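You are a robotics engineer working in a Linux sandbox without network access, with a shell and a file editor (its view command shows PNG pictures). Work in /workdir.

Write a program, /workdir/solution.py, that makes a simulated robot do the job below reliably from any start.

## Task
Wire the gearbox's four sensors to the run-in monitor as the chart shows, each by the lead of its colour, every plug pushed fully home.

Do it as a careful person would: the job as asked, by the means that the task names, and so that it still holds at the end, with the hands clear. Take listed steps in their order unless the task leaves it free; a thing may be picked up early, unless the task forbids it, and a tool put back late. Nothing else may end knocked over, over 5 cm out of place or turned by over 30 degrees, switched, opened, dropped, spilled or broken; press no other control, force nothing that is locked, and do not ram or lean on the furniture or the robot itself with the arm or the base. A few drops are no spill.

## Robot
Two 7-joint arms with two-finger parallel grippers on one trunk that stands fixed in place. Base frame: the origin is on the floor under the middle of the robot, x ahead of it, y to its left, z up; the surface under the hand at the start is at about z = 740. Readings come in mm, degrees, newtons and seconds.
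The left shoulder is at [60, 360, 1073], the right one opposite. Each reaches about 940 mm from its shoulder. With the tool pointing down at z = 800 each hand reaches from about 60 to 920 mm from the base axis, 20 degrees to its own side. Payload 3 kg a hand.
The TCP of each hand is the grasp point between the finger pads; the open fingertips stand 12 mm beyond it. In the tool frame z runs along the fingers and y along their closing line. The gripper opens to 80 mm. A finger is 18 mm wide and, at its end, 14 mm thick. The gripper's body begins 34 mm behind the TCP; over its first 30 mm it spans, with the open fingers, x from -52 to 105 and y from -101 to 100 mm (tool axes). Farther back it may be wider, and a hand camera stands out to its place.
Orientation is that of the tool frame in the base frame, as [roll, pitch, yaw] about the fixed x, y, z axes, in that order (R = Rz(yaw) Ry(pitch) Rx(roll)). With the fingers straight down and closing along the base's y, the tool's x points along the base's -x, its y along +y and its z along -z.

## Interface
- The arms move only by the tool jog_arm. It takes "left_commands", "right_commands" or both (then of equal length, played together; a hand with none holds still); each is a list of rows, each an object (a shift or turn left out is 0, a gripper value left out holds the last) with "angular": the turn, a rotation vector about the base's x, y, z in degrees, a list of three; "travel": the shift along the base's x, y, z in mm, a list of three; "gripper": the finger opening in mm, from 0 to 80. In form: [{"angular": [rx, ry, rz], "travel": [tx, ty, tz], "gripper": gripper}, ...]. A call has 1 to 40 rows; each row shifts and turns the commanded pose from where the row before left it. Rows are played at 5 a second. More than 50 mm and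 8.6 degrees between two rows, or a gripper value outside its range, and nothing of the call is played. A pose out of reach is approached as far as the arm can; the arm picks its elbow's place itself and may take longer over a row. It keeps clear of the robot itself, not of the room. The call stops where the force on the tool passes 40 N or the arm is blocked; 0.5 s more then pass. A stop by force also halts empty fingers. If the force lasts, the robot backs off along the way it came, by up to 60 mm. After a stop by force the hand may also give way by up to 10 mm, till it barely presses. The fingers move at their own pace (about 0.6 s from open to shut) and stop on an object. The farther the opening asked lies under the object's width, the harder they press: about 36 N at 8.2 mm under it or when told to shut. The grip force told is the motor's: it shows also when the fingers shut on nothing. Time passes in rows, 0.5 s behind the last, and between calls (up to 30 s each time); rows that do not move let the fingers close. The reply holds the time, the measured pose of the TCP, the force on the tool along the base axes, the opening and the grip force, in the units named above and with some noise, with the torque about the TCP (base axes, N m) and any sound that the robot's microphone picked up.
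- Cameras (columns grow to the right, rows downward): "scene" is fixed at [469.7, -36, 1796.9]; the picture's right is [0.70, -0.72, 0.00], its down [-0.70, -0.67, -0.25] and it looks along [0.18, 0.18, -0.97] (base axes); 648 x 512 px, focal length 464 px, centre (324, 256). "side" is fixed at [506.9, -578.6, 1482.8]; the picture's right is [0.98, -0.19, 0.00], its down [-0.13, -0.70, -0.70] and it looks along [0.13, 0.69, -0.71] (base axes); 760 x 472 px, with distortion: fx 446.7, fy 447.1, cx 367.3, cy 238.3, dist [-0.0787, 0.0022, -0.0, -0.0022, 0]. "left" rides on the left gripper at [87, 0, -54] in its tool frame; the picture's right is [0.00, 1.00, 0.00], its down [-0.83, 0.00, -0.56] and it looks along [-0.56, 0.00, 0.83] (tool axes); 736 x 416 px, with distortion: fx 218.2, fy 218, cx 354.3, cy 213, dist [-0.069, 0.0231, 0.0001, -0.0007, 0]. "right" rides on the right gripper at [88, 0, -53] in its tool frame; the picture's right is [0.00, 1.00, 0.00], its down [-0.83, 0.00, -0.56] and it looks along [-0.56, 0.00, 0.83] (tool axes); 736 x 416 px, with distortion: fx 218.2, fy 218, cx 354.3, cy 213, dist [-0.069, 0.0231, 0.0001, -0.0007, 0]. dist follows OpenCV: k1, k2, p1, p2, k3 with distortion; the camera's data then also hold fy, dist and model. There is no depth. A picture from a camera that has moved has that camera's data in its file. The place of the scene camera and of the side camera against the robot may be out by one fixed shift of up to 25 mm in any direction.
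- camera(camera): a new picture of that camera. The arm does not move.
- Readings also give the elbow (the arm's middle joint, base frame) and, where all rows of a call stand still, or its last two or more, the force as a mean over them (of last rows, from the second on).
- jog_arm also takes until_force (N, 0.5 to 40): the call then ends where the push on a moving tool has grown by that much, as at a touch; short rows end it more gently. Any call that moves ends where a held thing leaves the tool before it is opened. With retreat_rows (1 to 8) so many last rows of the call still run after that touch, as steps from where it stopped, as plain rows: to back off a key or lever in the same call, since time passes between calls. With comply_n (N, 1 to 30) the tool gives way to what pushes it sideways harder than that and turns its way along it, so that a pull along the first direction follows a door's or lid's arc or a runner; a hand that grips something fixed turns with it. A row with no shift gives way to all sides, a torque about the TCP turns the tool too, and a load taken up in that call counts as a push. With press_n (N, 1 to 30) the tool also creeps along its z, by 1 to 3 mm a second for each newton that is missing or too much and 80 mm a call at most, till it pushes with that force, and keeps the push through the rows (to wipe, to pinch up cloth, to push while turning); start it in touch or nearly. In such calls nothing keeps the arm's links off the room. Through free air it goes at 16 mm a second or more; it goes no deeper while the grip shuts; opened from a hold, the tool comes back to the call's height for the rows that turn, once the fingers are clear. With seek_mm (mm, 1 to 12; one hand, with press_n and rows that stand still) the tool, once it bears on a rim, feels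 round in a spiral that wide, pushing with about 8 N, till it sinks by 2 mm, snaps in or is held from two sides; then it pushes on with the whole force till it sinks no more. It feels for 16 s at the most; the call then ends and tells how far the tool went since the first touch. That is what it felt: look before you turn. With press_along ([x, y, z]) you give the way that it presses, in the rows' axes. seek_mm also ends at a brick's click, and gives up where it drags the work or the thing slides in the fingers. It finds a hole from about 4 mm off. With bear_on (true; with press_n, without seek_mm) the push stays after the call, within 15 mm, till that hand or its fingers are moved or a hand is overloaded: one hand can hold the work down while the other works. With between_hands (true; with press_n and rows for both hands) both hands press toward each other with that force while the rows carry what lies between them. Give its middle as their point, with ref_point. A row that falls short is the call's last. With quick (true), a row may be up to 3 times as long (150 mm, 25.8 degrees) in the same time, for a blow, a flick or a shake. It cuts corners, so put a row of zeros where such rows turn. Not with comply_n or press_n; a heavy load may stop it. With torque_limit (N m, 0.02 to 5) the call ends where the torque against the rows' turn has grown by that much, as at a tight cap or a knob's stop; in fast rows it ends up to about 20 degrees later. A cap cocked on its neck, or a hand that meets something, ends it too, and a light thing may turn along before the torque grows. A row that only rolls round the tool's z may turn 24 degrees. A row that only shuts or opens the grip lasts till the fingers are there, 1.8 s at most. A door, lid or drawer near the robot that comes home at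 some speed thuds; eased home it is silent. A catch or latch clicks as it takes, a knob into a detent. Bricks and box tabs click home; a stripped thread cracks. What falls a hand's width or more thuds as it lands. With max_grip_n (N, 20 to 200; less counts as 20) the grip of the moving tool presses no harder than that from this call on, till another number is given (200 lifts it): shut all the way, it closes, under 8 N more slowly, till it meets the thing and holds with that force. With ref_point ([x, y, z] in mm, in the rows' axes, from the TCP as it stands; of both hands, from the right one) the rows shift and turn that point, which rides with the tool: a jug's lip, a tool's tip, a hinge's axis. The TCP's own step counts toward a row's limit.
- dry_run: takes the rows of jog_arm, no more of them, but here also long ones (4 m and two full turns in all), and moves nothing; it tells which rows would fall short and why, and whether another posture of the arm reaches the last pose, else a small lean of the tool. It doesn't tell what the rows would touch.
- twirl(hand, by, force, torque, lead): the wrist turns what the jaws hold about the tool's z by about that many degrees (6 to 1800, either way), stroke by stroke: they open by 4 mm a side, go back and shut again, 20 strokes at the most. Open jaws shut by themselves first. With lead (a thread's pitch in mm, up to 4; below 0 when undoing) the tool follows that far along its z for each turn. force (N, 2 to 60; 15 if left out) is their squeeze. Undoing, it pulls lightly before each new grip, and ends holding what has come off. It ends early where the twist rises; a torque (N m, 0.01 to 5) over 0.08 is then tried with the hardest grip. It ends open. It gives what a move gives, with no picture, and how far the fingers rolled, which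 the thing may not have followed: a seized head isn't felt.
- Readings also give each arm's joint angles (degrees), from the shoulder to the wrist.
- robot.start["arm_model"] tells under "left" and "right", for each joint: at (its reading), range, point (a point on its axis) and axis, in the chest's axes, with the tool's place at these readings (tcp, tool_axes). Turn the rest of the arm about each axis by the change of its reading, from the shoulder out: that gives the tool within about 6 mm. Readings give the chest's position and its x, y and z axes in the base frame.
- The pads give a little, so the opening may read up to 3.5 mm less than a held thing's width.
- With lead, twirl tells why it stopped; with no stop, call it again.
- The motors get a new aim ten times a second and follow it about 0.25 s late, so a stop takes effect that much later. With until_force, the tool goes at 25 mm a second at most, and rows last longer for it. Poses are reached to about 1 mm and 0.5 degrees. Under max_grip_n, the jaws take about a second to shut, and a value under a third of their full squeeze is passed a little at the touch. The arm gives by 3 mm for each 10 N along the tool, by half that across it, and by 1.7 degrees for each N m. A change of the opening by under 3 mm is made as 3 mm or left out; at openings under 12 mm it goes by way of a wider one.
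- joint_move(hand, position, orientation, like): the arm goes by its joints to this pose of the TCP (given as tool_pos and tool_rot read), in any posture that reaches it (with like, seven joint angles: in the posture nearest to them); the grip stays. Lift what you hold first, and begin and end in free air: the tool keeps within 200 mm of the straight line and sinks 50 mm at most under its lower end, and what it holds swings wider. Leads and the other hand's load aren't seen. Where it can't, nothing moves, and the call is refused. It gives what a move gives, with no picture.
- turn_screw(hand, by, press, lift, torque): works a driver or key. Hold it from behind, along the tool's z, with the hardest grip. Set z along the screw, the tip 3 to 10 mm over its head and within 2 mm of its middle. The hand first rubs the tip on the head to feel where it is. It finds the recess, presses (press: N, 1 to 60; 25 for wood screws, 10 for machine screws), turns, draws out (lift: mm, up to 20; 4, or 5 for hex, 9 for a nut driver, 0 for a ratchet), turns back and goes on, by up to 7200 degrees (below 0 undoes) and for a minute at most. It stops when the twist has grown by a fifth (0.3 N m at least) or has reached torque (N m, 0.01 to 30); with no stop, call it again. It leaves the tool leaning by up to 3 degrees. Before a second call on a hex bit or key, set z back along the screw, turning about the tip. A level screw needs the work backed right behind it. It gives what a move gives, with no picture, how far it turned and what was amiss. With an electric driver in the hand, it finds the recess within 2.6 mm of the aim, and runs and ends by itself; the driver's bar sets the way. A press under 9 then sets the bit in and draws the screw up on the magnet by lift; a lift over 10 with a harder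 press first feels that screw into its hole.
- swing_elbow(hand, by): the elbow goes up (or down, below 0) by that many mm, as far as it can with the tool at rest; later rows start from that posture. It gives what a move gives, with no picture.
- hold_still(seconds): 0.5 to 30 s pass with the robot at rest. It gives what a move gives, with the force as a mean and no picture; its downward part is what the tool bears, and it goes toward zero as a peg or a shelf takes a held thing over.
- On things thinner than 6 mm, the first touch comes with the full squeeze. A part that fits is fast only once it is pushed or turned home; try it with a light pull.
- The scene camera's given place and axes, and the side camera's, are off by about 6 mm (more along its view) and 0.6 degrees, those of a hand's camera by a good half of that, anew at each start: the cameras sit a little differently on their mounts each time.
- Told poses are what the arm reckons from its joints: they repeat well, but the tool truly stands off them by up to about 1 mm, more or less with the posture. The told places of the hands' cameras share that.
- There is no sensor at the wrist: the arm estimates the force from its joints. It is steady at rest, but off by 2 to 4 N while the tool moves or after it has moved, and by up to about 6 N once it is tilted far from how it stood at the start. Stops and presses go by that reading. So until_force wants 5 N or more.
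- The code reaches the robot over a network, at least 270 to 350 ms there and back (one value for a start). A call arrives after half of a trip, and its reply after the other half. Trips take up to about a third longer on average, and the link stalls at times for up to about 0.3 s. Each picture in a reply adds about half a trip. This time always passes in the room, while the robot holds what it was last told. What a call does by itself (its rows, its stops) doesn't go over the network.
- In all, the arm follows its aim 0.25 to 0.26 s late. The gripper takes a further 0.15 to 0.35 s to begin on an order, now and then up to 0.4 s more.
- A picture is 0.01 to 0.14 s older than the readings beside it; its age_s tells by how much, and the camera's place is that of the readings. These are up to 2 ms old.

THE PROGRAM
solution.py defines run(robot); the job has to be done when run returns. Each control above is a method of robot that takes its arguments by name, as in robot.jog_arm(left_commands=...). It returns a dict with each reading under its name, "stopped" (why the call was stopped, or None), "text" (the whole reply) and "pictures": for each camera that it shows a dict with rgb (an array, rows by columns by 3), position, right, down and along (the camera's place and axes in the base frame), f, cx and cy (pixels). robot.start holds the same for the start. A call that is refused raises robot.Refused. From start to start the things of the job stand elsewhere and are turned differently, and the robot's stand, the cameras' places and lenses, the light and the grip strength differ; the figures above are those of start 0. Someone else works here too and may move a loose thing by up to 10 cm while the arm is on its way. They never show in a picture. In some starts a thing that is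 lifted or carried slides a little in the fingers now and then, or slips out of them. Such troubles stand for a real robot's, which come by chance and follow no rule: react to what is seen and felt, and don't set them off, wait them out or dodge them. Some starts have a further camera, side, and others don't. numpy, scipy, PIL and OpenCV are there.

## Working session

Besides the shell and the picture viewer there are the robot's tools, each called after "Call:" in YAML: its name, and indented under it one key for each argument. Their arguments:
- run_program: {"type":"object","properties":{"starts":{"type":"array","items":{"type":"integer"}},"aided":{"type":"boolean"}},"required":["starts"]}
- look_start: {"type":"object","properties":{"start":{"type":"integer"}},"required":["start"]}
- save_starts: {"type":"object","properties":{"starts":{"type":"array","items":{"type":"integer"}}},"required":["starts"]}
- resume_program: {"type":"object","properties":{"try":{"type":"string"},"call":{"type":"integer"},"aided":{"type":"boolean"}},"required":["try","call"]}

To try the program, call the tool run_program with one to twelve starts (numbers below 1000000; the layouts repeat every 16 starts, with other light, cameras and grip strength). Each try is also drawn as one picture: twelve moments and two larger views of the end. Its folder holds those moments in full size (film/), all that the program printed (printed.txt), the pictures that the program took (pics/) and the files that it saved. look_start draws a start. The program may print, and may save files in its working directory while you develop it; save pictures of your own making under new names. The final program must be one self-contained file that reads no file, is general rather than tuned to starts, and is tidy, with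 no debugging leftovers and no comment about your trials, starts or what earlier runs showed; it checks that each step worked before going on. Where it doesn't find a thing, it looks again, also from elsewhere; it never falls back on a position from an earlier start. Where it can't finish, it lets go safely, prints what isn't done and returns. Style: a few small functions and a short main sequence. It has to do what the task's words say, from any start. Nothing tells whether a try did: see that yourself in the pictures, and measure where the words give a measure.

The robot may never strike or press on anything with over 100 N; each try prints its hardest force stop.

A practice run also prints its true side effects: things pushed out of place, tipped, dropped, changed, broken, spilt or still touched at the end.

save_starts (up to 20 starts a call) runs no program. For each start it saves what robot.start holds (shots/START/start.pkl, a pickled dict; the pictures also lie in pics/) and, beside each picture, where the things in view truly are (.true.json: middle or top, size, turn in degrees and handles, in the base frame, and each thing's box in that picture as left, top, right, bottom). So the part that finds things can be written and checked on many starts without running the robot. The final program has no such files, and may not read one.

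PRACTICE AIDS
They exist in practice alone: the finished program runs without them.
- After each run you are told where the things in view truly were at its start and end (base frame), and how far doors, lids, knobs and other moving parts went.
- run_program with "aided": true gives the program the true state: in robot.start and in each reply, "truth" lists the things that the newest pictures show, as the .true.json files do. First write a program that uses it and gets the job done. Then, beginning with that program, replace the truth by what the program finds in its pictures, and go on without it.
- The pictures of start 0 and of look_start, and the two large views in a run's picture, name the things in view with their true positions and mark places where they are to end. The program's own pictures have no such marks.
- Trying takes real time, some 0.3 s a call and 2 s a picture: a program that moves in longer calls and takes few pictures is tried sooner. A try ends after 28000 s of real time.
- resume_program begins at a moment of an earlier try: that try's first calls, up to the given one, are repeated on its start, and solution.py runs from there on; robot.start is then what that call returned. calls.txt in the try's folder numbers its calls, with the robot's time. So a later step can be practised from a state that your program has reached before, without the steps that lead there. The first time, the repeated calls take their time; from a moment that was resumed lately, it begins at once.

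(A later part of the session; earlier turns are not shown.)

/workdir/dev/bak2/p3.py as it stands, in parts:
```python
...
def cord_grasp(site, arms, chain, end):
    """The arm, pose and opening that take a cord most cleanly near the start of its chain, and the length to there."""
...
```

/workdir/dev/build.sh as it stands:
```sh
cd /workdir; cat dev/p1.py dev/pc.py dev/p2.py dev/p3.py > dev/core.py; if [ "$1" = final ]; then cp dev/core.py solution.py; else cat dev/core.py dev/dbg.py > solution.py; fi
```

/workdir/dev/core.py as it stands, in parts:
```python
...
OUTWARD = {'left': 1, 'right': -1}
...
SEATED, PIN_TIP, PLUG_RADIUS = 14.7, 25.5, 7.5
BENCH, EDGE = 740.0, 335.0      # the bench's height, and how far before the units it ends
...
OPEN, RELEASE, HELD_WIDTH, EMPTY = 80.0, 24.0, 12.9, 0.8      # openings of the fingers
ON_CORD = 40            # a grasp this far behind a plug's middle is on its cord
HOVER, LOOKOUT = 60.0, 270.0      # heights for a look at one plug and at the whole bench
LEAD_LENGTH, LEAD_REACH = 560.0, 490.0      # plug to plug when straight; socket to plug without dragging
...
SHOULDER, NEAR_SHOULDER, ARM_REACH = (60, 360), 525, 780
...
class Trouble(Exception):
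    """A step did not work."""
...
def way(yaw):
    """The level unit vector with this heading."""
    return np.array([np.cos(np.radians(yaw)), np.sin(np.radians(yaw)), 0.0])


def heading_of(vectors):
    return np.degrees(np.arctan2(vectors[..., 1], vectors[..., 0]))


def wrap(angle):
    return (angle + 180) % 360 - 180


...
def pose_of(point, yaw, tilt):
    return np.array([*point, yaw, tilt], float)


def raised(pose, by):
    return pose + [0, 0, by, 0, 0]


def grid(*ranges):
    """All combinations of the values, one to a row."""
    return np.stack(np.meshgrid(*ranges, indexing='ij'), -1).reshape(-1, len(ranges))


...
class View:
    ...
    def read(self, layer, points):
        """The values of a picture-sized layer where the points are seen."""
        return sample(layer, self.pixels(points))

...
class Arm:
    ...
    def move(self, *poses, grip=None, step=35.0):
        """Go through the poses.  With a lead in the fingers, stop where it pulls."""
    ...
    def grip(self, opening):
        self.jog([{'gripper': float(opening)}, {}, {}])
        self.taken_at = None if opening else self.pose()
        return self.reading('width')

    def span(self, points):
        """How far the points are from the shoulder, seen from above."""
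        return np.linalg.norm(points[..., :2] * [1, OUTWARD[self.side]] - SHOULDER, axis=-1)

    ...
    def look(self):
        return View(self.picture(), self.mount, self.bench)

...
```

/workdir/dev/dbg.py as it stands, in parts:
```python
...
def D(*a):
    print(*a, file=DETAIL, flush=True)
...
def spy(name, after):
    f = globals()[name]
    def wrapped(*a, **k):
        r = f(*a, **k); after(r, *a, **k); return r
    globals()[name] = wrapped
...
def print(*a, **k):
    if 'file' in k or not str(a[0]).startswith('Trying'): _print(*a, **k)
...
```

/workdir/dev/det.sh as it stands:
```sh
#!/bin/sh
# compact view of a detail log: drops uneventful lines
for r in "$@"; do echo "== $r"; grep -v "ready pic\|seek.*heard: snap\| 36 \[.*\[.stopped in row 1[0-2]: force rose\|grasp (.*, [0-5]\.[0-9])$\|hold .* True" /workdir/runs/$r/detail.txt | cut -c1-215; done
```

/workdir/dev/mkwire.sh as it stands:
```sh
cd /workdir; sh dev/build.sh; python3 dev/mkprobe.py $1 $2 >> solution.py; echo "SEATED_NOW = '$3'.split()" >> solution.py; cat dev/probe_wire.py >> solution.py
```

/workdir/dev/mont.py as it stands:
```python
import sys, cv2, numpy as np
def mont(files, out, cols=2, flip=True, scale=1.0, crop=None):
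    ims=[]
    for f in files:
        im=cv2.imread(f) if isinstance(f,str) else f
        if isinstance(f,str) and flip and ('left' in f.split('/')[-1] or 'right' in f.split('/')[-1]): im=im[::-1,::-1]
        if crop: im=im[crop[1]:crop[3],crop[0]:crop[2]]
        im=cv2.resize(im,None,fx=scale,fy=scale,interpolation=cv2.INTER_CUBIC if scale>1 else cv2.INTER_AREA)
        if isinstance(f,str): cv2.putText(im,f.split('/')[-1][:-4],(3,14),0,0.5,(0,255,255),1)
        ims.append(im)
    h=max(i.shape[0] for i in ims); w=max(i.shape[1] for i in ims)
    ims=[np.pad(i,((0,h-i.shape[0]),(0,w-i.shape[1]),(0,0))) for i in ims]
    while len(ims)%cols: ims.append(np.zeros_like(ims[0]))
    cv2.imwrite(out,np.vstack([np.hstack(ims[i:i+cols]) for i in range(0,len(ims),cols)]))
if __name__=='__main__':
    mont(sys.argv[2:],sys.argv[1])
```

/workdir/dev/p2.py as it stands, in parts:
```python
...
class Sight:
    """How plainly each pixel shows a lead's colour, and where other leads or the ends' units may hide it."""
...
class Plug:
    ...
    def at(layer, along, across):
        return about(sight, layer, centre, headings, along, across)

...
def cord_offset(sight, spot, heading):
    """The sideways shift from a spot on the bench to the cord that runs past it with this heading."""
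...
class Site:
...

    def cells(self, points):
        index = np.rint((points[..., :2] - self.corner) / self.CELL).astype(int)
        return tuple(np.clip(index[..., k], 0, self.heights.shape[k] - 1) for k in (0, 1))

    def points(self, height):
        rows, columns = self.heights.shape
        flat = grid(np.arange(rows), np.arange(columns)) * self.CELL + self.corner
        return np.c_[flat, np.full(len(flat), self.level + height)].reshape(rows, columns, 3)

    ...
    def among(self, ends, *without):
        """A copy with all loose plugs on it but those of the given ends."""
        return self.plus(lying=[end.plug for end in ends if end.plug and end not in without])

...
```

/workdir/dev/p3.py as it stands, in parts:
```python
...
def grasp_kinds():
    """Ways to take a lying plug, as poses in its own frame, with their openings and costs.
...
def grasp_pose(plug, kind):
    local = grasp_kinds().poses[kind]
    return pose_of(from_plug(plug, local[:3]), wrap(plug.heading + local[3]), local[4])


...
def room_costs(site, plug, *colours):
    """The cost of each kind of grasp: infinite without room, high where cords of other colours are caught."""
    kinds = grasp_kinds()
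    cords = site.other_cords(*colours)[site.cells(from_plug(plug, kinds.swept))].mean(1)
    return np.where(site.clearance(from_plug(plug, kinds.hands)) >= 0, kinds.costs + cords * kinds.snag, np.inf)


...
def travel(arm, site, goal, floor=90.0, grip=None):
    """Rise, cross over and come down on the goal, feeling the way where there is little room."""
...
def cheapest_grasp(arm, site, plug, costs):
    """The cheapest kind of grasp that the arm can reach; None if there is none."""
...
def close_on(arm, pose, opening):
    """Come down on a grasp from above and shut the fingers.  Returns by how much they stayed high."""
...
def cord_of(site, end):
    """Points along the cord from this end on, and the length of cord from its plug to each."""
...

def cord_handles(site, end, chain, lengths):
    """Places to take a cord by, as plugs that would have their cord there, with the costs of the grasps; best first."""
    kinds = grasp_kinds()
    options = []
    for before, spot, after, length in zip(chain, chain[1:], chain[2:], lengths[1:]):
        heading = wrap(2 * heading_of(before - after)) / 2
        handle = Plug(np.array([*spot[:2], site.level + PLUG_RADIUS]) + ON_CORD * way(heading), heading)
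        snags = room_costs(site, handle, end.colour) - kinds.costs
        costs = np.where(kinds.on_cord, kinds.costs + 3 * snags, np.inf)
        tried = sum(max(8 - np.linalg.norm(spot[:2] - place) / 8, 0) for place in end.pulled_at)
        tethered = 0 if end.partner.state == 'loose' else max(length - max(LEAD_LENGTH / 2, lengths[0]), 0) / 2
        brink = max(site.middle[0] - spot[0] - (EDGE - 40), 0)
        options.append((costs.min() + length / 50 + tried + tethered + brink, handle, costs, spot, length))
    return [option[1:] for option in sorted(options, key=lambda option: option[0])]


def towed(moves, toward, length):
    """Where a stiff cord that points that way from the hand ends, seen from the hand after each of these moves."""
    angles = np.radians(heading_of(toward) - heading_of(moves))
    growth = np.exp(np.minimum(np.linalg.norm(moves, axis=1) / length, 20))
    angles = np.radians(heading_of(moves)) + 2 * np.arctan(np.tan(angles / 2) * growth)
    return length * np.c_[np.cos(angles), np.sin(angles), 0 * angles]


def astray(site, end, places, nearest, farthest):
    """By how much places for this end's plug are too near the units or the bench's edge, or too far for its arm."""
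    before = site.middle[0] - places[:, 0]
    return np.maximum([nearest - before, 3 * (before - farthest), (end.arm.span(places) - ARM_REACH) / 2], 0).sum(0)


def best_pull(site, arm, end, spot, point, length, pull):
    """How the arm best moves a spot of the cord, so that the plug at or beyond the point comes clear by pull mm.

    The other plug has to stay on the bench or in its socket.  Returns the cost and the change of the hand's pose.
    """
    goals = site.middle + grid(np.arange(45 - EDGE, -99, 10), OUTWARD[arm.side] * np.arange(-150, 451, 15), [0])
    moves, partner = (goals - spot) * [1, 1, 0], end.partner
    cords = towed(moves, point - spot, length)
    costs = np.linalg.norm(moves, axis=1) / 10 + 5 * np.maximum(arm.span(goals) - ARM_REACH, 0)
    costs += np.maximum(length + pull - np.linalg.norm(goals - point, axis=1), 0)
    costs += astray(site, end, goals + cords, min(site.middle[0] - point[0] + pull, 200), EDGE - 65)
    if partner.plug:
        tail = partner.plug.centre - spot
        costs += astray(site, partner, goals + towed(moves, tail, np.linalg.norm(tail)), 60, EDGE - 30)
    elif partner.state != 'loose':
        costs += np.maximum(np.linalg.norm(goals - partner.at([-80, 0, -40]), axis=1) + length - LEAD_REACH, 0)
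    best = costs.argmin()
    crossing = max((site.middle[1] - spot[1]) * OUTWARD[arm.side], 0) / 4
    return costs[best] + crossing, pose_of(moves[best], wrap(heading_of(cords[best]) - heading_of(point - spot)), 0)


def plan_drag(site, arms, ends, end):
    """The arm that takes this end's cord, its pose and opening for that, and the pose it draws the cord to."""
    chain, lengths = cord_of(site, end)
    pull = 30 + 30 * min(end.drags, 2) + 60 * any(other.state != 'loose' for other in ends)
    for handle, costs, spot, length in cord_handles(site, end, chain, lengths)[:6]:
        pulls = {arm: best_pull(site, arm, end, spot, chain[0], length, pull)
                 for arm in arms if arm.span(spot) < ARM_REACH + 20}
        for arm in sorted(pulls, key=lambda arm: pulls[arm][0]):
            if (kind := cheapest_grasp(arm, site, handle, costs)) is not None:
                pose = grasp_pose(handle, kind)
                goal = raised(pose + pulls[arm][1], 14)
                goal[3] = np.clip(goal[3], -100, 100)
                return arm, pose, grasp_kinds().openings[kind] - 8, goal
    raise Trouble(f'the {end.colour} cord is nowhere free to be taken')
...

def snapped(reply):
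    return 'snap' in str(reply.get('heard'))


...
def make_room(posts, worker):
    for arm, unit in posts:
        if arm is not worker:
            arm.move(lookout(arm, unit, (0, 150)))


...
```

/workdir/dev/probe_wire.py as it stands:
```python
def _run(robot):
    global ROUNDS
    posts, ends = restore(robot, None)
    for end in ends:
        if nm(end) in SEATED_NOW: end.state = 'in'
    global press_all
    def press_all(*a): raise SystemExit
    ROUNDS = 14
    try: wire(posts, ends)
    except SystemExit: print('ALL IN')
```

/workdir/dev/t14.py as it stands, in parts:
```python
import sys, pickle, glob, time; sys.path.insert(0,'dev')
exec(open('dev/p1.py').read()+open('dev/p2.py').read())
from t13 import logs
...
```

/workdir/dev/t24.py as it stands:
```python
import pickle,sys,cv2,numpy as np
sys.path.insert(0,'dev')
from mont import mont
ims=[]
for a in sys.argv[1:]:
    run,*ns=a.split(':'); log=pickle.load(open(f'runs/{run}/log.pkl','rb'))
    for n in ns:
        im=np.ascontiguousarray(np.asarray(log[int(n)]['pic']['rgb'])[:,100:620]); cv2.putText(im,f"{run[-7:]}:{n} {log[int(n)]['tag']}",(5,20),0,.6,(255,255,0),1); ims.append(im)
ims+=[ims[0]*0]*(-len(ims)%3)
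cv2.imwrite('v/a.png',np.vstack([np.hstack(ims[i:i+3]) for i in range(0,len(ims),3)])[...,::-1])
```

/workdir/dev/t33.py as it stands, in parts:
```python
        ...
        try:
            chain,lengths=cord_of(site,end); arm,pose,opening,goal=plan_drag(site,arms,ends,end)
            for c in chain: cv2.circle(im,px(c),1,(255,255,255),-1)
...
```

```bash
cd /workdir; sh dev/det.sh 047_start135 | cut -c1-200 | head -24; python3 dev/t24.py 047_start135:0:1:4:5:6:7:8:11:12
```

```text
== 047_start135
t=305.2 pic0 rg:loose rm[-87,-24]20 yg[-153,182]101 ym[-74,72]-72 gg[-290,164]102 gm[-175,87]-78 bg[-181,58]91 bm[-120,192]-94
   TROUBLE a loose plug is not seen
   inspect pic2 
t=341.4 pic4 rg:loose rm[-87,-24]18 yg[-154,180]104 ym[-75,70]-75 gg[-291,162]101 gm[-176,86]-78 bg[-182,56]91 bm[-120,192]-85
  -> drag rg
   grasp ([-40.0, 0.0, 7.65449273936192, 0.0, 20.0], 22.0)
   cord left [497.4 -26.4 755.5  24.   20. ] [664.4 388.6 769.5  36.2  20. ]
   offset pic6 [ 1.2 -2.7 -0. ]
   dragged [array([664.1, 389. , 770.2,  36. ,  19.7])]
t=409.4 pic7 rg[-195,-83]-14 rm:loose yg[-154,174]84 ym[-80,50]-47 gg[-291,162]101 gm[-175,86]-78 bg[-190,52]74 bm[-120,190]-84
   TROUBLE a loose plug is not seen
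   inspect pic9 
t=444.3 pic11 rg[-194,-82]-17 rm:loose yg[-152,175]83 ym[-79,50]-55 gg[-289,164]101 gm[-174,87]-79 bg[-188,55]77 bm[-120,190]-89
  -> drag rm
   grasp ([-40.0, 0.0, 7.65449273936192, 0.0, 20.0], 22.0)
   cord right [493.4 283.6 755.5 -14.   20. ] [ 684.4 -256.4  769.5  -51.7   20. ]
   offset pic13 [1.2 4.9 0. ]
     jog r 495.2 None [ 684.2 -256.2  769.5  -51.7   20.1] [-0.2 -0.5  1.7] 23.5 ['heard: thud, thud']
   dragged [array([ 684.2, -256.2,  769.5,  -51.7,   20.1])]
t=516.8 pic14 rg:loose rm:loose yg[-152,174]82 ym[-80,66]-58 gg[-289,163]101 gm[-174,88]-79 bg[-187,55]77 bm[-120,190]-89
   TROUBLE a loose plug is not seen
   inspect pic16 
t=549.4 pic18 rg:loose rm:loose yg[-152,174]82 ym[-80,66]-58 gg[-290,163]102 gm[-175,87]-80 bg[-188,53]77 bm[-120,190]-90
```

View /workdir/v/a.png

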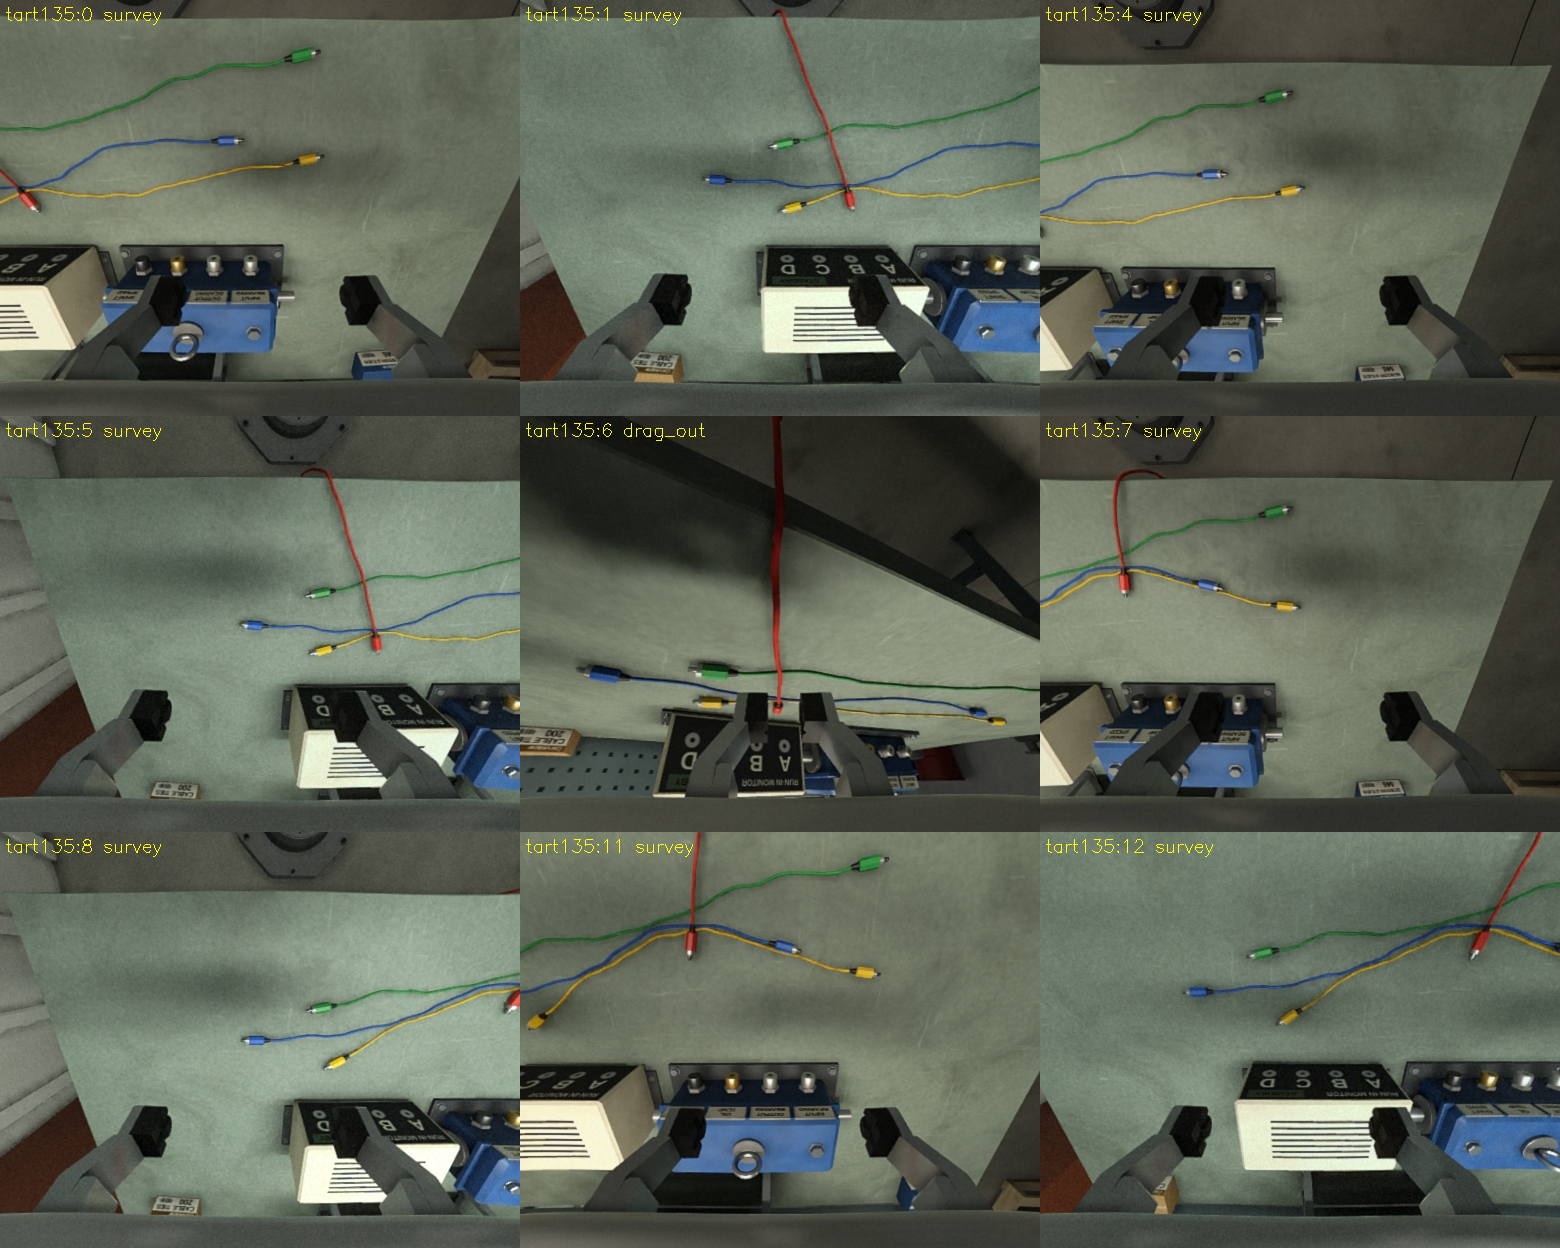

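```bash
cd /workdir; ls runs/047_start135/film; sed -n 1,400p runs/047_start135/calls.txt | awk '$2>335 && $2<415'
```

```text
00_0s.png
01_37s.png
02_63s.png
03_98s.png
04_129s.png
05_204s.png
06_265s.png
07_385s.png
08_492s.png
09_675s.png
10_790s.png
11_882s.png
158 335.9 s jog_arm
159 336.9 s joint_move
160 338.9 s jog_arm
161 340.3 s jog_arm
162 341.4 s joint_move
163 341.7 s camera
164 342.2 s camera
165 345.4 s dry_run
166 347.2 s jog_arm
167 352.4 s jog_arm
168 353.9 s jog_arm
169 354.2 s camera
170 355.8 s jog_arm
171 358.6 s jog_arm
172 361.0 s jog_arm
173 362.8 s jog_arm
174 365.3 s jog_arm
175 384.5 s jog_arm
176 386.3 s jog_arm
177 388.1 s jog_arm
178 398.8 s jog_arm
179 402.4 s jog_arm
180 403.8 s jog_arm
181 405.1 s joint_move
182 406.9 s jog_arm
183 408.4 s jog_arm
184 409.4 s joint_move
185 409.7 s camera
186 410.2 s camera
```

```bash
cd /workdir; python3 -c "
import cv2,numpy as np
a=[cv2.imread(f'runs/047_start135/film/{n}.png') for n in ('07_385s','08_492s')]
print(a[0].shape); cv2.imwrite('v/a.png',np.hstack([cv2.resize(i,None,fx=900/i.shape[1],fy=900/i.shape[1]) for i in a]))"
```

```text
(400, 640, 3)
```

View /workdir/v/a.png

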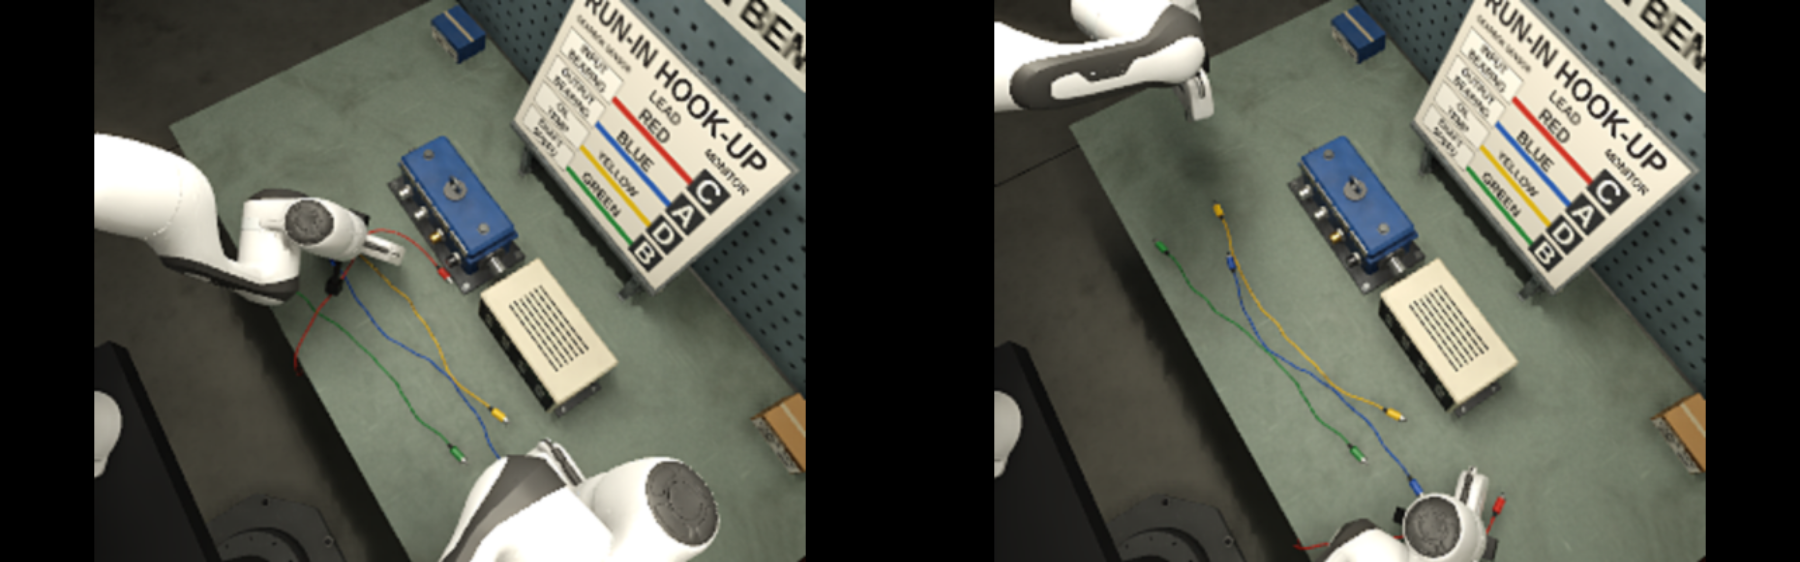

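```bash
cd /workdir; python3 - <<'E'
p=open('dev/p3.py').read()
a=p.index('def cord_handles('); b=p.index('def towed(')
p=p[:a]+'''def cord_grasp(site, arms, end, chain, lengths):
    """The arm, pose and opening that take a cord most cleanly near this end, and the length of cord to there."""
    kinds = grasp_kinds()
    options = []
    for before, spot, after, length in zip(chain, chain[1:], chain[2:], lengths[1:]):
        heading = wrap(2 * heading_of(before - after)) / 2
        handle = Plug(np.array([*spot[:2], site.level + PLUG_RADIUS]) + ON_CORD * way(heading), heading)
        snags = room_costs(site, handle, end.colour) - kinds.costs
        costs = np.where(kinds.on_cord, kinds.costs + 3 * snags, np.inf)
        tried = sum(max(8 - np.linalg.norm(spot[:2] - place) / 8, 0) for place in end.pulled_at)
        tethered = 0 if end.partner.state == 'loose' else max(length - max(LEAD_LENGTH / 2, lengths[0]), 0) / 2
        brink = max(site.before(spot) - (EDGE - 40), 0)
        arm = arms[int(spot[1] < site.middle[1])]
        options.append((costs.min() + length / 50 + tried + tethered + brink, arm, handle, costs, length))
    for _, arm, handle, costs, length in sorted(options, key=lambda option: option[0])[:6]:
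        if (kind := cheapest_grasp(arm, site, handle, costs)) is not None:
            return arm, grasp_pose(handle, kind), kinds.openings[kind] - 8, length
    raise Trouble(f'the {end.colour} cord is nowhere free to be taken')


'''+p[b:]
a=p.index('def astray('); b=p.index('def snapped')
p=p[:a]+'''def astray(site, end, places, nearest, farthest):
    """By how much places for this end's plug are too near the units or the bench's edge, or too far for its arm."""
    before = site.before(places)
    return np.maximum([nearest - before, 3 * (before - farthest), (end.arm.span(places) - ARM_REACH) / 2], 0).sum(0)


def drag_goal(site, arm, end, pose, point, length, pull):
    """Where to take a cord so that the plug at the point comes clear by pull mm and the other plug stays safe."""
    spots = site.middle + grid(np.arange(45 - EDGE, -99, 10), OUTWARD[arm.side] * np.arange(-150, 451, 15), [0])
    moves, partner = (spots - pose[:3]) * [1, 1, 0], end.partner
    cords = towed(moves, point - pose[:3], length)
    costs = np.linalg.norm(moves, axis=1) / 10 + 5 * np.maximum(arm.span(spots) - ARM_REACH, 0)
    costs += np.maximum(length + pull - np.linalg.norm(spots - point, axis=1), 0)
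    costs += astray(site, end, spots + cords, min(site.before(point) + pull, 200), EDGE - 65)
    if partner.plug:
        tail = partner.plug.centre - pose[:3]
        costs += astray(site, partner, spots + towed(moves, tail, np.linalg.norm(tail)), 60, EDGE - 30)
    elif partner.state != 'loose':
        costs += np.maximum(np.linalg.norm(spots - partner.at([-80, 0, -40]), axis=1) + length - LEAD_REACH, 0)
    best = costs.argmin()
    turn = wrap(heading_of(cords[best]) - heading_of(point - pose[:3]))
    return pose_of([*spots[best, :2], pose[2] + 14], np.clip(pose[3] + turn, -100, 100), pose[4])


def drag_out(site, posts, ends, end):
    """Draw a hidden or cramped plug into the open by its cord.  One that hangs over the bench's edge is lifted in."""
    end.drags, end.failures, site = end.drags + 1, 0.0, site.among(ends)
    chain, lengths = cord_of(site, end)
    arm, pose, opening, length = cord_grasp(site, [arm for arm, _ in posts], end, chain, lengths)
    end.pulled_at = (*end.pulled_at, pose[:2].copy())
    make_room(posts, arm)
    travel(arm, site, raised(pose, HOVER), grip=opening)
    pose[:3] += cord_offset(Sight(arm.look(), end.colour, ends), raised(pose, -12)[:3], pose[3])
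    close_on(arm, raised(pose, -2), opening)
    if not end.plug and site.before(chain[0]) > EDGE - 20:
        goal = pose_of([site.middle[0] - EDGE / 2, chain[-1, 1], pose[2] + 14], -70 * OUTWARD[end.arm.side], pose[4])
        arm.move(raised(goal, length))
    else:
        pull = 30 + 30 * min(end.drags, 2) + 60 * any(other.state != 'loose' for other in ends)
        goal = drag_goal(site, arm, end, pose, chain[0], length, pull)
    try:
        travel(arm, site, goal, floor=45)
    finally:
        arm.grip(RELEASE)


'''+p[b:]
open('dev/p3.py','w').write(p)
p=open('dev/p2.py').read()
p=p.replace('''    def cells(self, points):''','''    def before(self, points):
        """How far the points are before the units."""
        return self.middle[0] - points[..., 0]

    def cells(self, points):''')
open('dev/p2.py','w').write(p)
d=open('dev/dbg.py').read()
import re
d=re.sub(r"spy\('plan_drag'.*\n","spy('cord_grasp', lambda r, site, arms, end, chain, lengths: D('   cord', r[0].side, r[1], round(r[3]), len(chain)))\n",d)
open('dev/dbg.py','w').write(d)
t=open('dev/t33.py').read()
t=t.replace("arm,pose,opening,goal=plan_drag(site,arms,ends,end)","arm,pose,opening,length=cord_grasp(site,arms,end,chain,lengths); goal=drag_goal(site,arm,end,pose,chain[0],length,30+30*min(end.drags,2)+60*any(o.state!='loose' for o in ends))")
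open('dev/t33.py','w').write(t)
E
sh dev/mkwire.sh 046_start135 28 ""; python3 dev/t33.py 046_start135:0:1:2 045_start118
```

```text
start135 18 rg seen loose right [  -1.  -314.    15.2   99.5   20. ] [-290.  -450.    29.2   71.2   20. ]
start135 21 rg seen loose right [ -83.  -252.    15.2   47.7   20. ] [-290.  -135.    29.2   -3.1   20. ]
start135 28 rg hidden loose right [-291.  -222.    15.2   20.2   20. ] [-260.    75.    29.2   38.4   20. ]
start118 15 gm seen loose left [-75.   78.   15.2 -33.7  20. ] [-230.   180.    29.2  -12.2   20. ]
start118 36 rm seen loose right [ -85.  -180.    15.7  -40.6   30. ] [-250.  -135.    29.7  -10.2   30. ]
```

Call:
resume_program:
  try: "046_start135"
  call: 134

```text
start 135: the program ran to its end; ended at 1229 s after 361 calls; force stops 0; side effects: none; picture: runs/048_start135/film.png
truly, at the start (base frame, mm): red lead middle [774.0, 85.0, 743.0]; red plug middle [752.0, 369.0, 747.0], turned 5.0 degrees; red plug middle [795.0, -199.0, 747.0], turned 5.0 degrees; blue lead middle [683.0, 98.0, 743.0]; blue plug middle [725.0, 376.0, 747.0], turned -10.0 degrees; blue plug middle [663.0, -185.0, 747.0], turned -5.0 degrees; yellow lead middle [694.0, 253.0, 743.0]; yellow plug middle [632.0, 530.0, 747.0], turned 13.0 degrees; yellow plug middle [757.0, -25.0, 747.0], turned 13.0 degrees; green lead middle [552.0, 232.0, 743.0]; green plug middle [495.0, 511.0, 747.0], turned 12.0 degrees; green plug middle [610.0, -46.0, 747.0], turned 12.0 degrees
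truly, at the end (base frame, mm): red lead middle [696.0, 221.0, 771.0]; red plug middle [770.0, 14.0, 786.0], turned -90.0 degrees; red plug middle [770.0, 440.0, 786.0], turned 89.0 degrees; blue lead middle [654.0, 169.0, 751.0]; blue plug middle [770.0, 380.0, 786.0], turned -87.0 degrees; blue plug middle [658.0, -110.0, 747.0], turned 12.0 degrees; yellow lead middle [624.0, 162.0, 752.0]; yellow plug middle [769.0, 320.0, 785.0], turned -85.0 degrees; yellow plug middle [497.0, -74.0, 747.0], turned 144.0 degrees; green lead middle [587.0, 238.0, 749.0]; green plug middle [526.0, 503.0, 747.0], turned -2.0 degrees; green plug middle [770.0, 66.0, 786.0], turned 91.0 degrees
T rg:drag T rg:drag T rg:drag ym:move bg:move bg yg rg rm m rm gg nosnap gm
```

```bash
cd /workdir; sh dev/det.sh 048_start135 | cut -c1-200 | head -50; python3 dev/t32.py 048_start135:4 048_start135:7 048_start135:11 048_start135:14 048_start135:18 048_start135:21
```

```text
== 048_start135
t=305.2 pic0 rg:loose rm[-87,-24]21 yg[-153,182]101 ym[-74,72]-72 gg[-290,164]102 gm[-175,87]-79 bg[-181,58]91 bm[-120,192]-94
   TROUBLE a loose plug is not seen
   inspect pic2 
t=341.6 pic4 rg:loose rm[-87,-24]18 yg[-154,180]103 ym[-75,70]-75 gg[-290,163]101 gm[-176,86]-78 bg[-182,57]91 bm[-121,191]-96
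  -> drag rg
   grasp ([-40.0, 0.0, 7.65449273936192, 0.0, 20.0], 22.0)
   cord right [497.4 -26.4 755.5  24.2  20. ] 338 16
   offset pic6 [ 1.2 -2.7 -0. ]
   dragged [array([616.4,  64.1, 768.9, -70. ,  20.6])]
t=417.7 pic7 rg:loose rm[-128,149]-142 yg[-155,180]103 ym[-76,70]-75 gg[-291,163]101 gm[-177,86]-76 bg[-182,57]93 bm[-120,200]-83
   TROUBLE a loose plug is not seen
   inspect pic9 
t=452.9 pic11 rg:loose rm[-179,2]166 yg[-153,182]101 ym[-78,75]-75 gg[-289,164]102 gm[-176,87]-76 bg[-181,60]91 bm[-120,199]-84
  -> drag rg
   grasp ([-40.0, 0.0, 7.65449273936192, -10.0, 20.0], 23.1)
   cord right [729.4  73.6 755.5  23.1  20. ] 109 27
   offset pic13 [  4.3 -10.1  -0. ]
     jog r 472.2 10 [734.9  63.8 768.6  23.1  20.3] [1.1 0.6 2.6] 19.6 ['stopped in row 5: force rose']
   TROUBLE the right fingers do not get down to their grasp
   inspect pic14 
t=516.2 pic16 rg:loose rm[-78,43]-148 yg[-153,182]101 ym[-78,76]-73 gg[-290,164]101 gm[-176,87]-74 bg[-181,58]91 bm[-120,199]-83
  -> drag rg
   grasp ([-40.0, 0.0, 6.680526635148869, 20.0, 10.0], 24.2)
   cord right [679.4 -34.4 754.6  23.2  10. ] 161 21
   offset pic18 [-5.5 12.9  0. ]
   dragged [array([584.4, 208.8, 769. ,  89.5,  10.1])]
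t=575.0 pic19 rg[-189,-194]-146 rm[-76,4]-117 yg[-153,181]101 ym[-79,76]-72 gg[-290,163]102 gm[-176,87]-77 bg[-181,48]99 bm[-120,210]-85
  -> move ym
   grasp ([-9.0, 0.0, 7.65449273936192, 30.0, 20.0], 14.6)
   laid [-250,72] [757.2 -90.1  30. ]
t=644.3 pic22 rg[-189,-195]-148 rm[-76,4]-116 yg[-146,150]101 ym[-250,82]-93 gg[-290,164]102 gm[-176,87]-77 bg[-181,49]98 bm[-120,210]-86
  -> move bg
   grasp ([-11.0, 0.0, 7.65449273936192, 0.0, 20.0], 12.0)
   laid [-178,50] [756.3  89.7  20. ]
t=701.0 pic25 rg[-189,-195]-148 rm[-76,4]-116 yg[-146,151]101 ym[-250,82]-93 gg[-290,163]101 gm[-176,87]-78 bg[-180,62]90 bm[-121,194]-81
  -> plug bg
t=765.5 pic28 rg[-189,-193]-157 rm[-77,0]-131 yg[-146,151]101 ym[-249,82]-94 gg[-290,164]102 gm[-176,86]-76 bm[-125,155]-78
  -> plug yg
t=833.3 pic31 rg[-189,-195]-165 rm[-77,0]-132 ym[-278,113]-133 gg[-290,164]102 gm[-176,87]-77 bm[-126,154]-78
  -> plug rg
t=907.7 pic34 rm[-73,1]-128 ym[-278,113]-132 gg[-290,164]102 gm[-176,87]-76 bm[-126,151]-78
  -> plug rm
   grasp ([-3.0, 0.0, 7.65449273936192, 160.0, 20.0], 17.4)
   hold [-3.   0.  -7.8] False 12.9
   laid [-109,58] [757.1  90.   19.9]
t=969.9 pic37 rm[-102,67]-76 ym[-278,113]-132 gg[-290,164]102 gm[-176,87]-76 bm[-126,151]-79
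  -> plug rm
t=1037.8 pic40 ym[-278,113]-132 gg[-290,164]102 gm[-176,87]-77 bm[-126,151]-79
  -> plug gg
```

View /workdir/v/a.png

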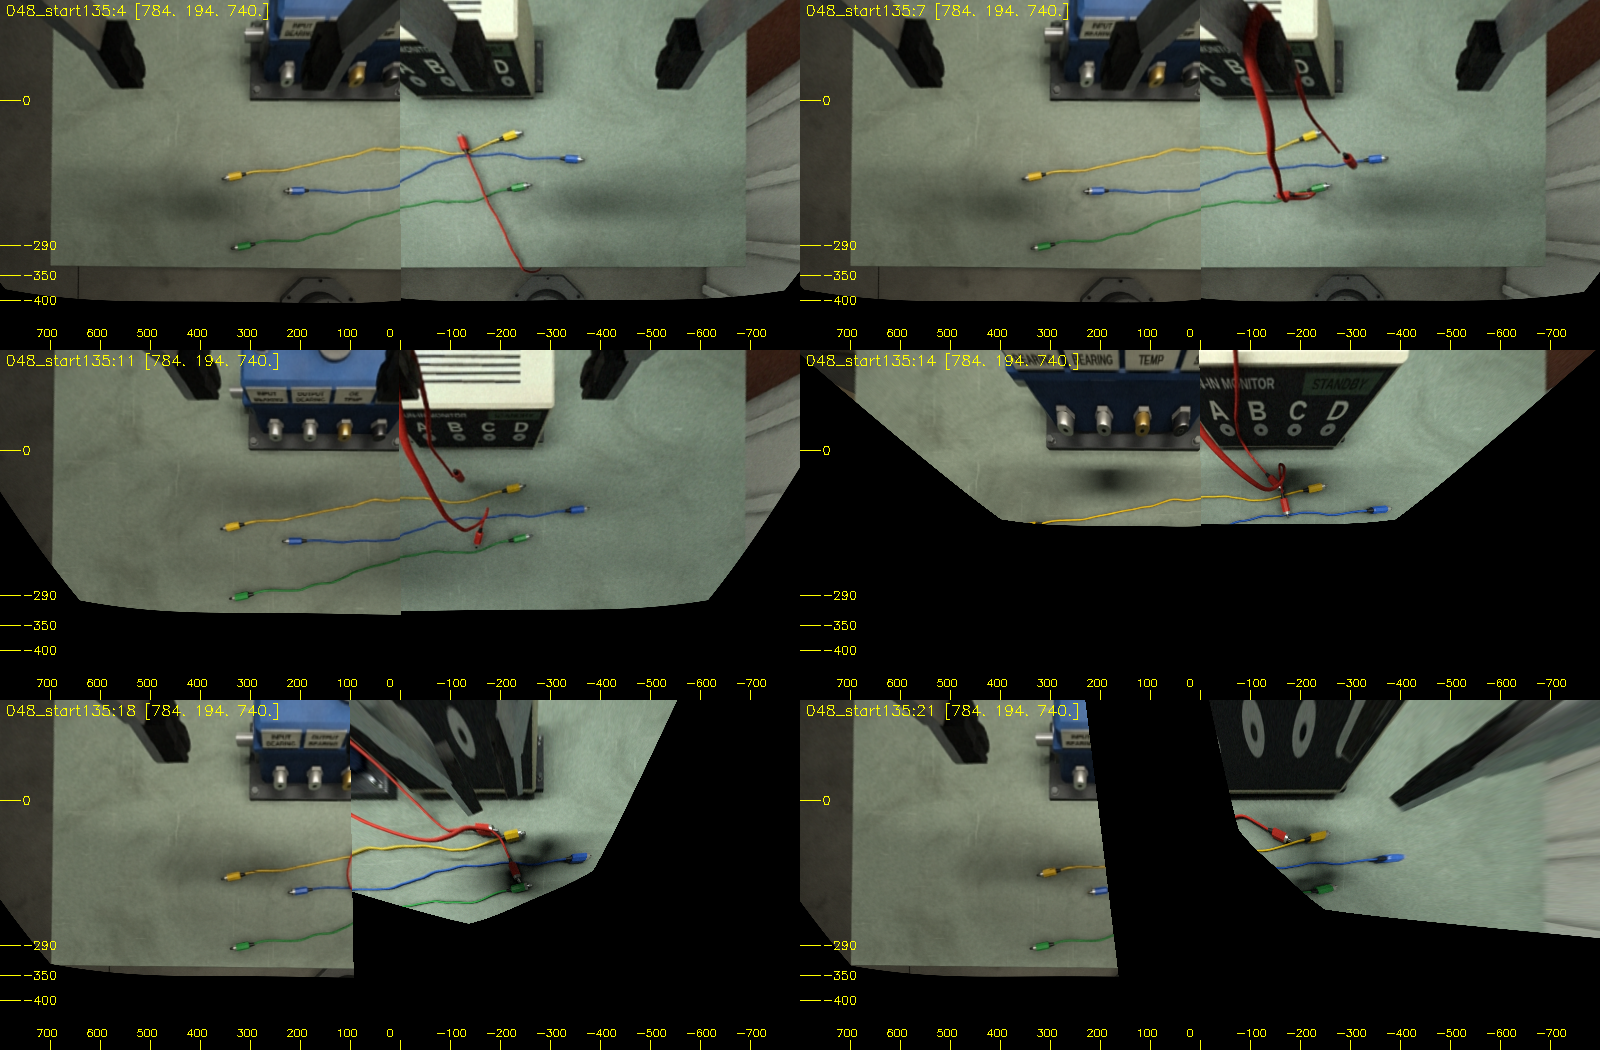

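```bash
cd /workdir; python3 - <<'E'
p=open('dev/p3.py').read()
p=p.replace('''        goal = pose_of([site.middle[0] - EDGE / 2, chain[-1, 1], pose[2] + 14], -70 * OUTWARD[end.arm.side], pose[4])
        arm.move(raised(goal, length))
''','''        goal = pose_of([site.middle[0] - EDGE / 2, chain[-1, 1], pose[2] + 14], *pose[3:])
        arm.move(raised(goal, length))
        goal[1] = site.middle[1] + np.clip(goal[1] - site.middle[1] + OUTWARD[arm.side] * length, -450, 450)
''')
open('dev/p3.py','w').write(p)
E
sed -i 's/ROUNDS = 14/ROUNDS = int(open("\/workdir\/dev\/rounds").read()) if False else ROUNDS_NOW/; s/int(open.*else //' dev/probe_wire.py; cat dev/probe_wire.py; sed -i 's/cat dev\/probe_wire.py/echo "ROUNDS_NOW = ${4:-14}" >> solution.py; cat dev\/probe_wire.py/' dev/mkwire.sh; sh dev/mkwire.sh 046_start135 28 "" 5; tail -12 solution.py
```

```text
def _run(robot):
    global ROUNDS
    posts, ends = restore(robot, None)
    for end in ends:
        if nm(end) in SEATED_NOW: end.state = 'in'
    global press_all
    def press_all(*a): raise SystemExit
    ROUNDS = ROUNDS_NOW
    try: wire(posts, ends)
    except SystemExit: print('ALL IN')
SEATED_NOW = ''.split()
ROUNDS_NOW = 5
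def _run(robot):
    global ROUNDS
    posts, ends = restore(robot, None)
    for end in ends:
        if nm(end) in SEATED_NOW: end.state = 'in'
    global press_all
    def press_all(*a): raise SystemExit
    ROUNDS = ROUNDS_NOW
    try: wire(posts, ends)
    except SystemExit: print('ALL IN')
```

Call:
resume_program:
  try: "046_start135"
  call: 134

```text
start 135: the program ran to its end; ended at 623 s after 120 calls; force stops 0; side effects: none; picture: runs/049_start135/film.png
truly, at the start (base frame, mm): red lead middle [774.0, 85.0, 743.0]; red plug middle [752.0, 369.0, 747.0], turned 5.0 degrees; red plug middle [795.0, -199.0, 747.0], turned 5.0 degrees; blue lead middle [683.0, 98.0, 743.0]; blue plug middle [725.0, 376.0, 747.0], turned -10.0 degrees; blue plug middle [663.0, -185.0, 747.0], turned -5.0 degrees; yellow lead middle [694.0, 253.0, 743.0]; yellow plug middle [632.0, 530.0, 747.0], turned 13.0 degrees; yellow plug middle [757.0, -25.0, 747.0], turned 13.0 degrees; green lead middle [552.0, 232.0, 743.0]; green plug middle [495.0, 511.0, 747.0], turned 12.0 degrees; green plug middle [610.0, -46.0, 747.0], turned 12.0 degrees
truly, at the end (base frame, mm): red lead middle [590.0, -166.0, 746.0]; red plug middle [648.0, -55.0, 747.0], turned 6.0 degrees; red plug middle [585.0, -20.0, 747.0], turned 14.0 degrees; blue lead middle [632.0, 126.0, 743.0]; blue plug middle [604.0, 408.0, 747.0], turned 3.0 degrees; blue plug middle [665.0, -156.0, 747.0], turned 2.0 degrees; yellow lead middle [599.0, 173.0, 750.0]; yellow plug middle [770.0, 320.0, 785.0], turned -86.0 degrees; yellow plug middle [538.0, -92.0, 747.0], turned -9.0 degrees; green lead middle [592.0, 185.0, 750.0]; green plug middle [769.0, 260.0, 785.0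], turned -84.0 degrees; green plug middle [610.0, -44.0, 747.0], turned 11.0 degrees
T rg:drag ym:move yg gg
```

```bash
cd /workdir; sh dev/det.sh 049_start135 | cut -c1-200 | head -50; python3 dev/t32.py 049_start135:4 049_start135:7 049_start135:10 049_start135:13; sh dev/mkwire.sh 046_start135 103 "rm yg ym gg gm bg bm" 6
```

```text
== 049_start135
t=305.2 pic0 rg:loose rm[-87,-25]22 yg[-154,181]101 ym[-74,72]-71 gg[-290,163]102 gm[-175,87]-79 bg[-181,58]92 bm[-120,192]-94
   TROUBLE a loose plug is not seen
   inspect pic2 
t=341.3 pic4 rg:loose rm[-87,-25]19 yg[-154,180]103 ym[-75,70]-75 gg[-291,162]101 gm[-176,86]-78 bg[-182,56]91 bm[-120,192]-86
  -> drag rg
   grasp ([-40.0, 0.0, 7.65449273936192, 0.0, 20.0], 22.0)
   cord right [501.4 -24.4 755.5  24.   20. ] 344 15
   offset pic6 [ 1.6 -3.7 -0. ]
   dragged [array([ 616.9, -256.8,  768.8,   24.1,   19.8])]
t=422.5 pic7 rg[-200,-366]104 rm[-138,93]96 yg[-154,180]103 ym[-75,70]-74 gg[-291,163]101 gm[-176,86]-79 bg[-182,57]91 bm[-119,192]-85
  -> move ym
   grasp ([-9.0, 0.0, 8.192304845413265, 30.0, 30.0], 15.2)
   laid [-239,91] [758.3 -90.2  30.4]
t=491.1 pic10 rg[-200,-366]103 rm[-138,93]95 yg[-148,140]91 ym[-240,107]-89 gg[-291,163]101 gm[-176,86]-78 bg[-182,57]91 bm[-119,198]-88
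  -> plug yg
t=559.1 pic13 rg[-200,-366]104 rm[-138,93]95 ym[-247,131]-101 gg[-291,163]101 gm[-176,86]-79 bg[-182,57]93 bm[-119,198]-87
  -> plug gg
```

View /workdir/v/a.png

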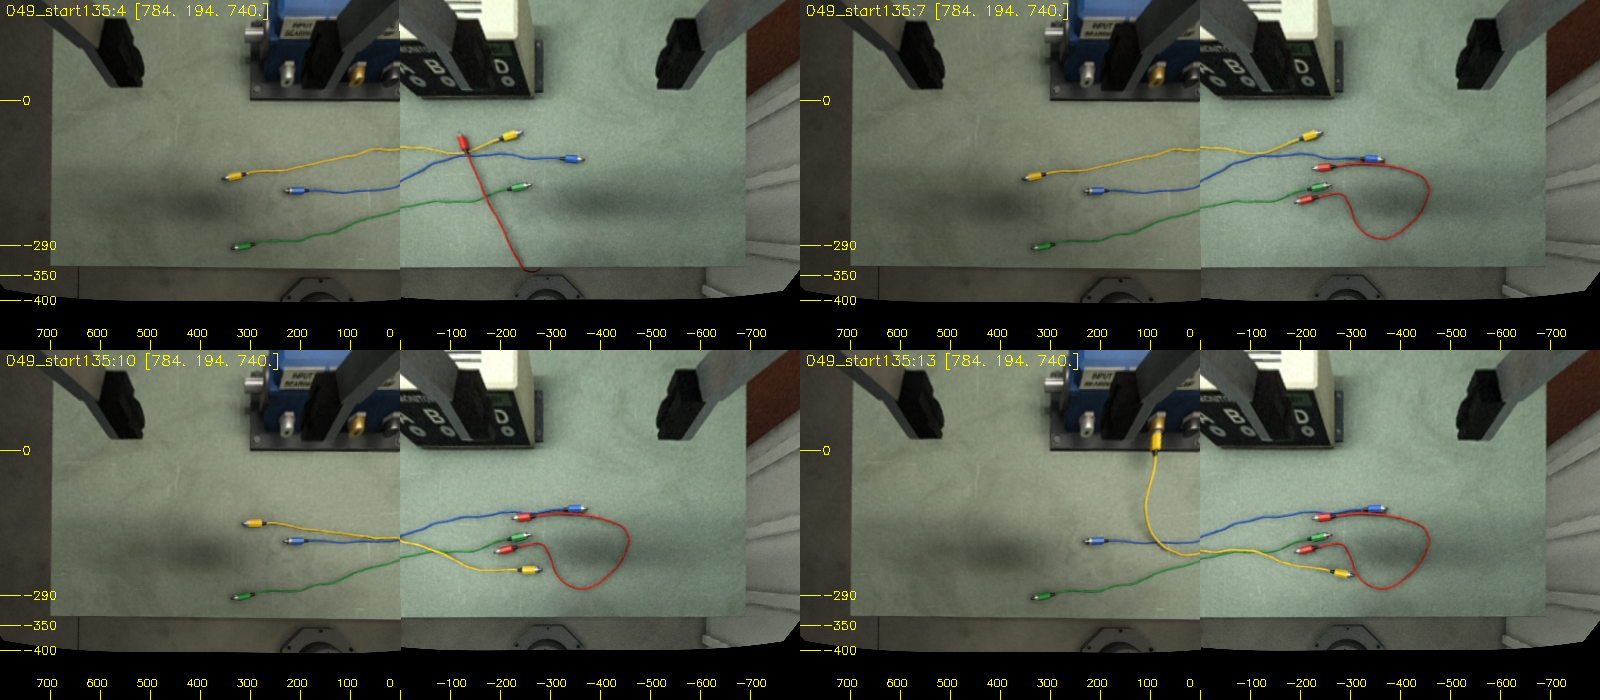

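Call:
resume_program:
  try: "046_start135"
  call: 636

```text
start 135: the program ran to its end; ended at 1539 s after 78 calls; force stops 0; side effects: none; picture: runs/050_start135/film.png
truly, at the start (base frame, mm): red lead middle [774.0, 85.0, 743.0]; red plug middle [752.0, 369.0, 747.0], turned 5.0 degrees; red plug middle [795.0, -199.0, 747.0], turned 5.0 degrees; blue lead middle [683.0, 98.0, 743.0]; blue plug middle [725.0, 376.0, 747.0], turned -10.0 degrees; blue plug middle [663.0, -185.0, 747.0], turned -5.0 degrees; yellow lead middle [694.0, 253.0, 743.0]; yellow plug middle [632.0, 530.0, 747.0], turned 13.0 degrees; yellow plug middle [757.0, -25.0, 747.0], turned 13.0 degrees; green lead middle [552.0, 232.0, 743.0]; green plug middle [495.0, 511.0, 747.0], turned 12.0 degrees; green plug middle [610.0, -46.0, 747.0], turned 12.0 degrees
truly, at the end (base frame, mm): red lead middle [691.0, 238.0, 775.0]; red plug middle [770.0, 15.0, 786.0], turned 91.0 degrees; red plug middle [770.0, 440.0, 786.0], turned -91.0 degrees; blue lead middle [679.0, 192.0, 760.0]; blue plug middle [770.0, 380.0, 785.0], turned -90.0 degrees; blue plug middle [770.0, 118.0, 786.0], turned 90.0 degrees; yellow lead middle [654.0, 147.0, 757.0]; yellow plug middle [770.0, 320.0, 785.0], turned -86.0 degrees; yellow plug middle [770.0, -38.0, 786.0], turned 90.0 degrees; green lead middle [629.0, 155.0, 756.0]; green plug middle [770.0, 260.0, 786.0], turned -87.0 degrees; green plug middle [770.0, 66.0, 786.0], turned 91.0 degrees
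ALL IN
T rg:drag rg
```

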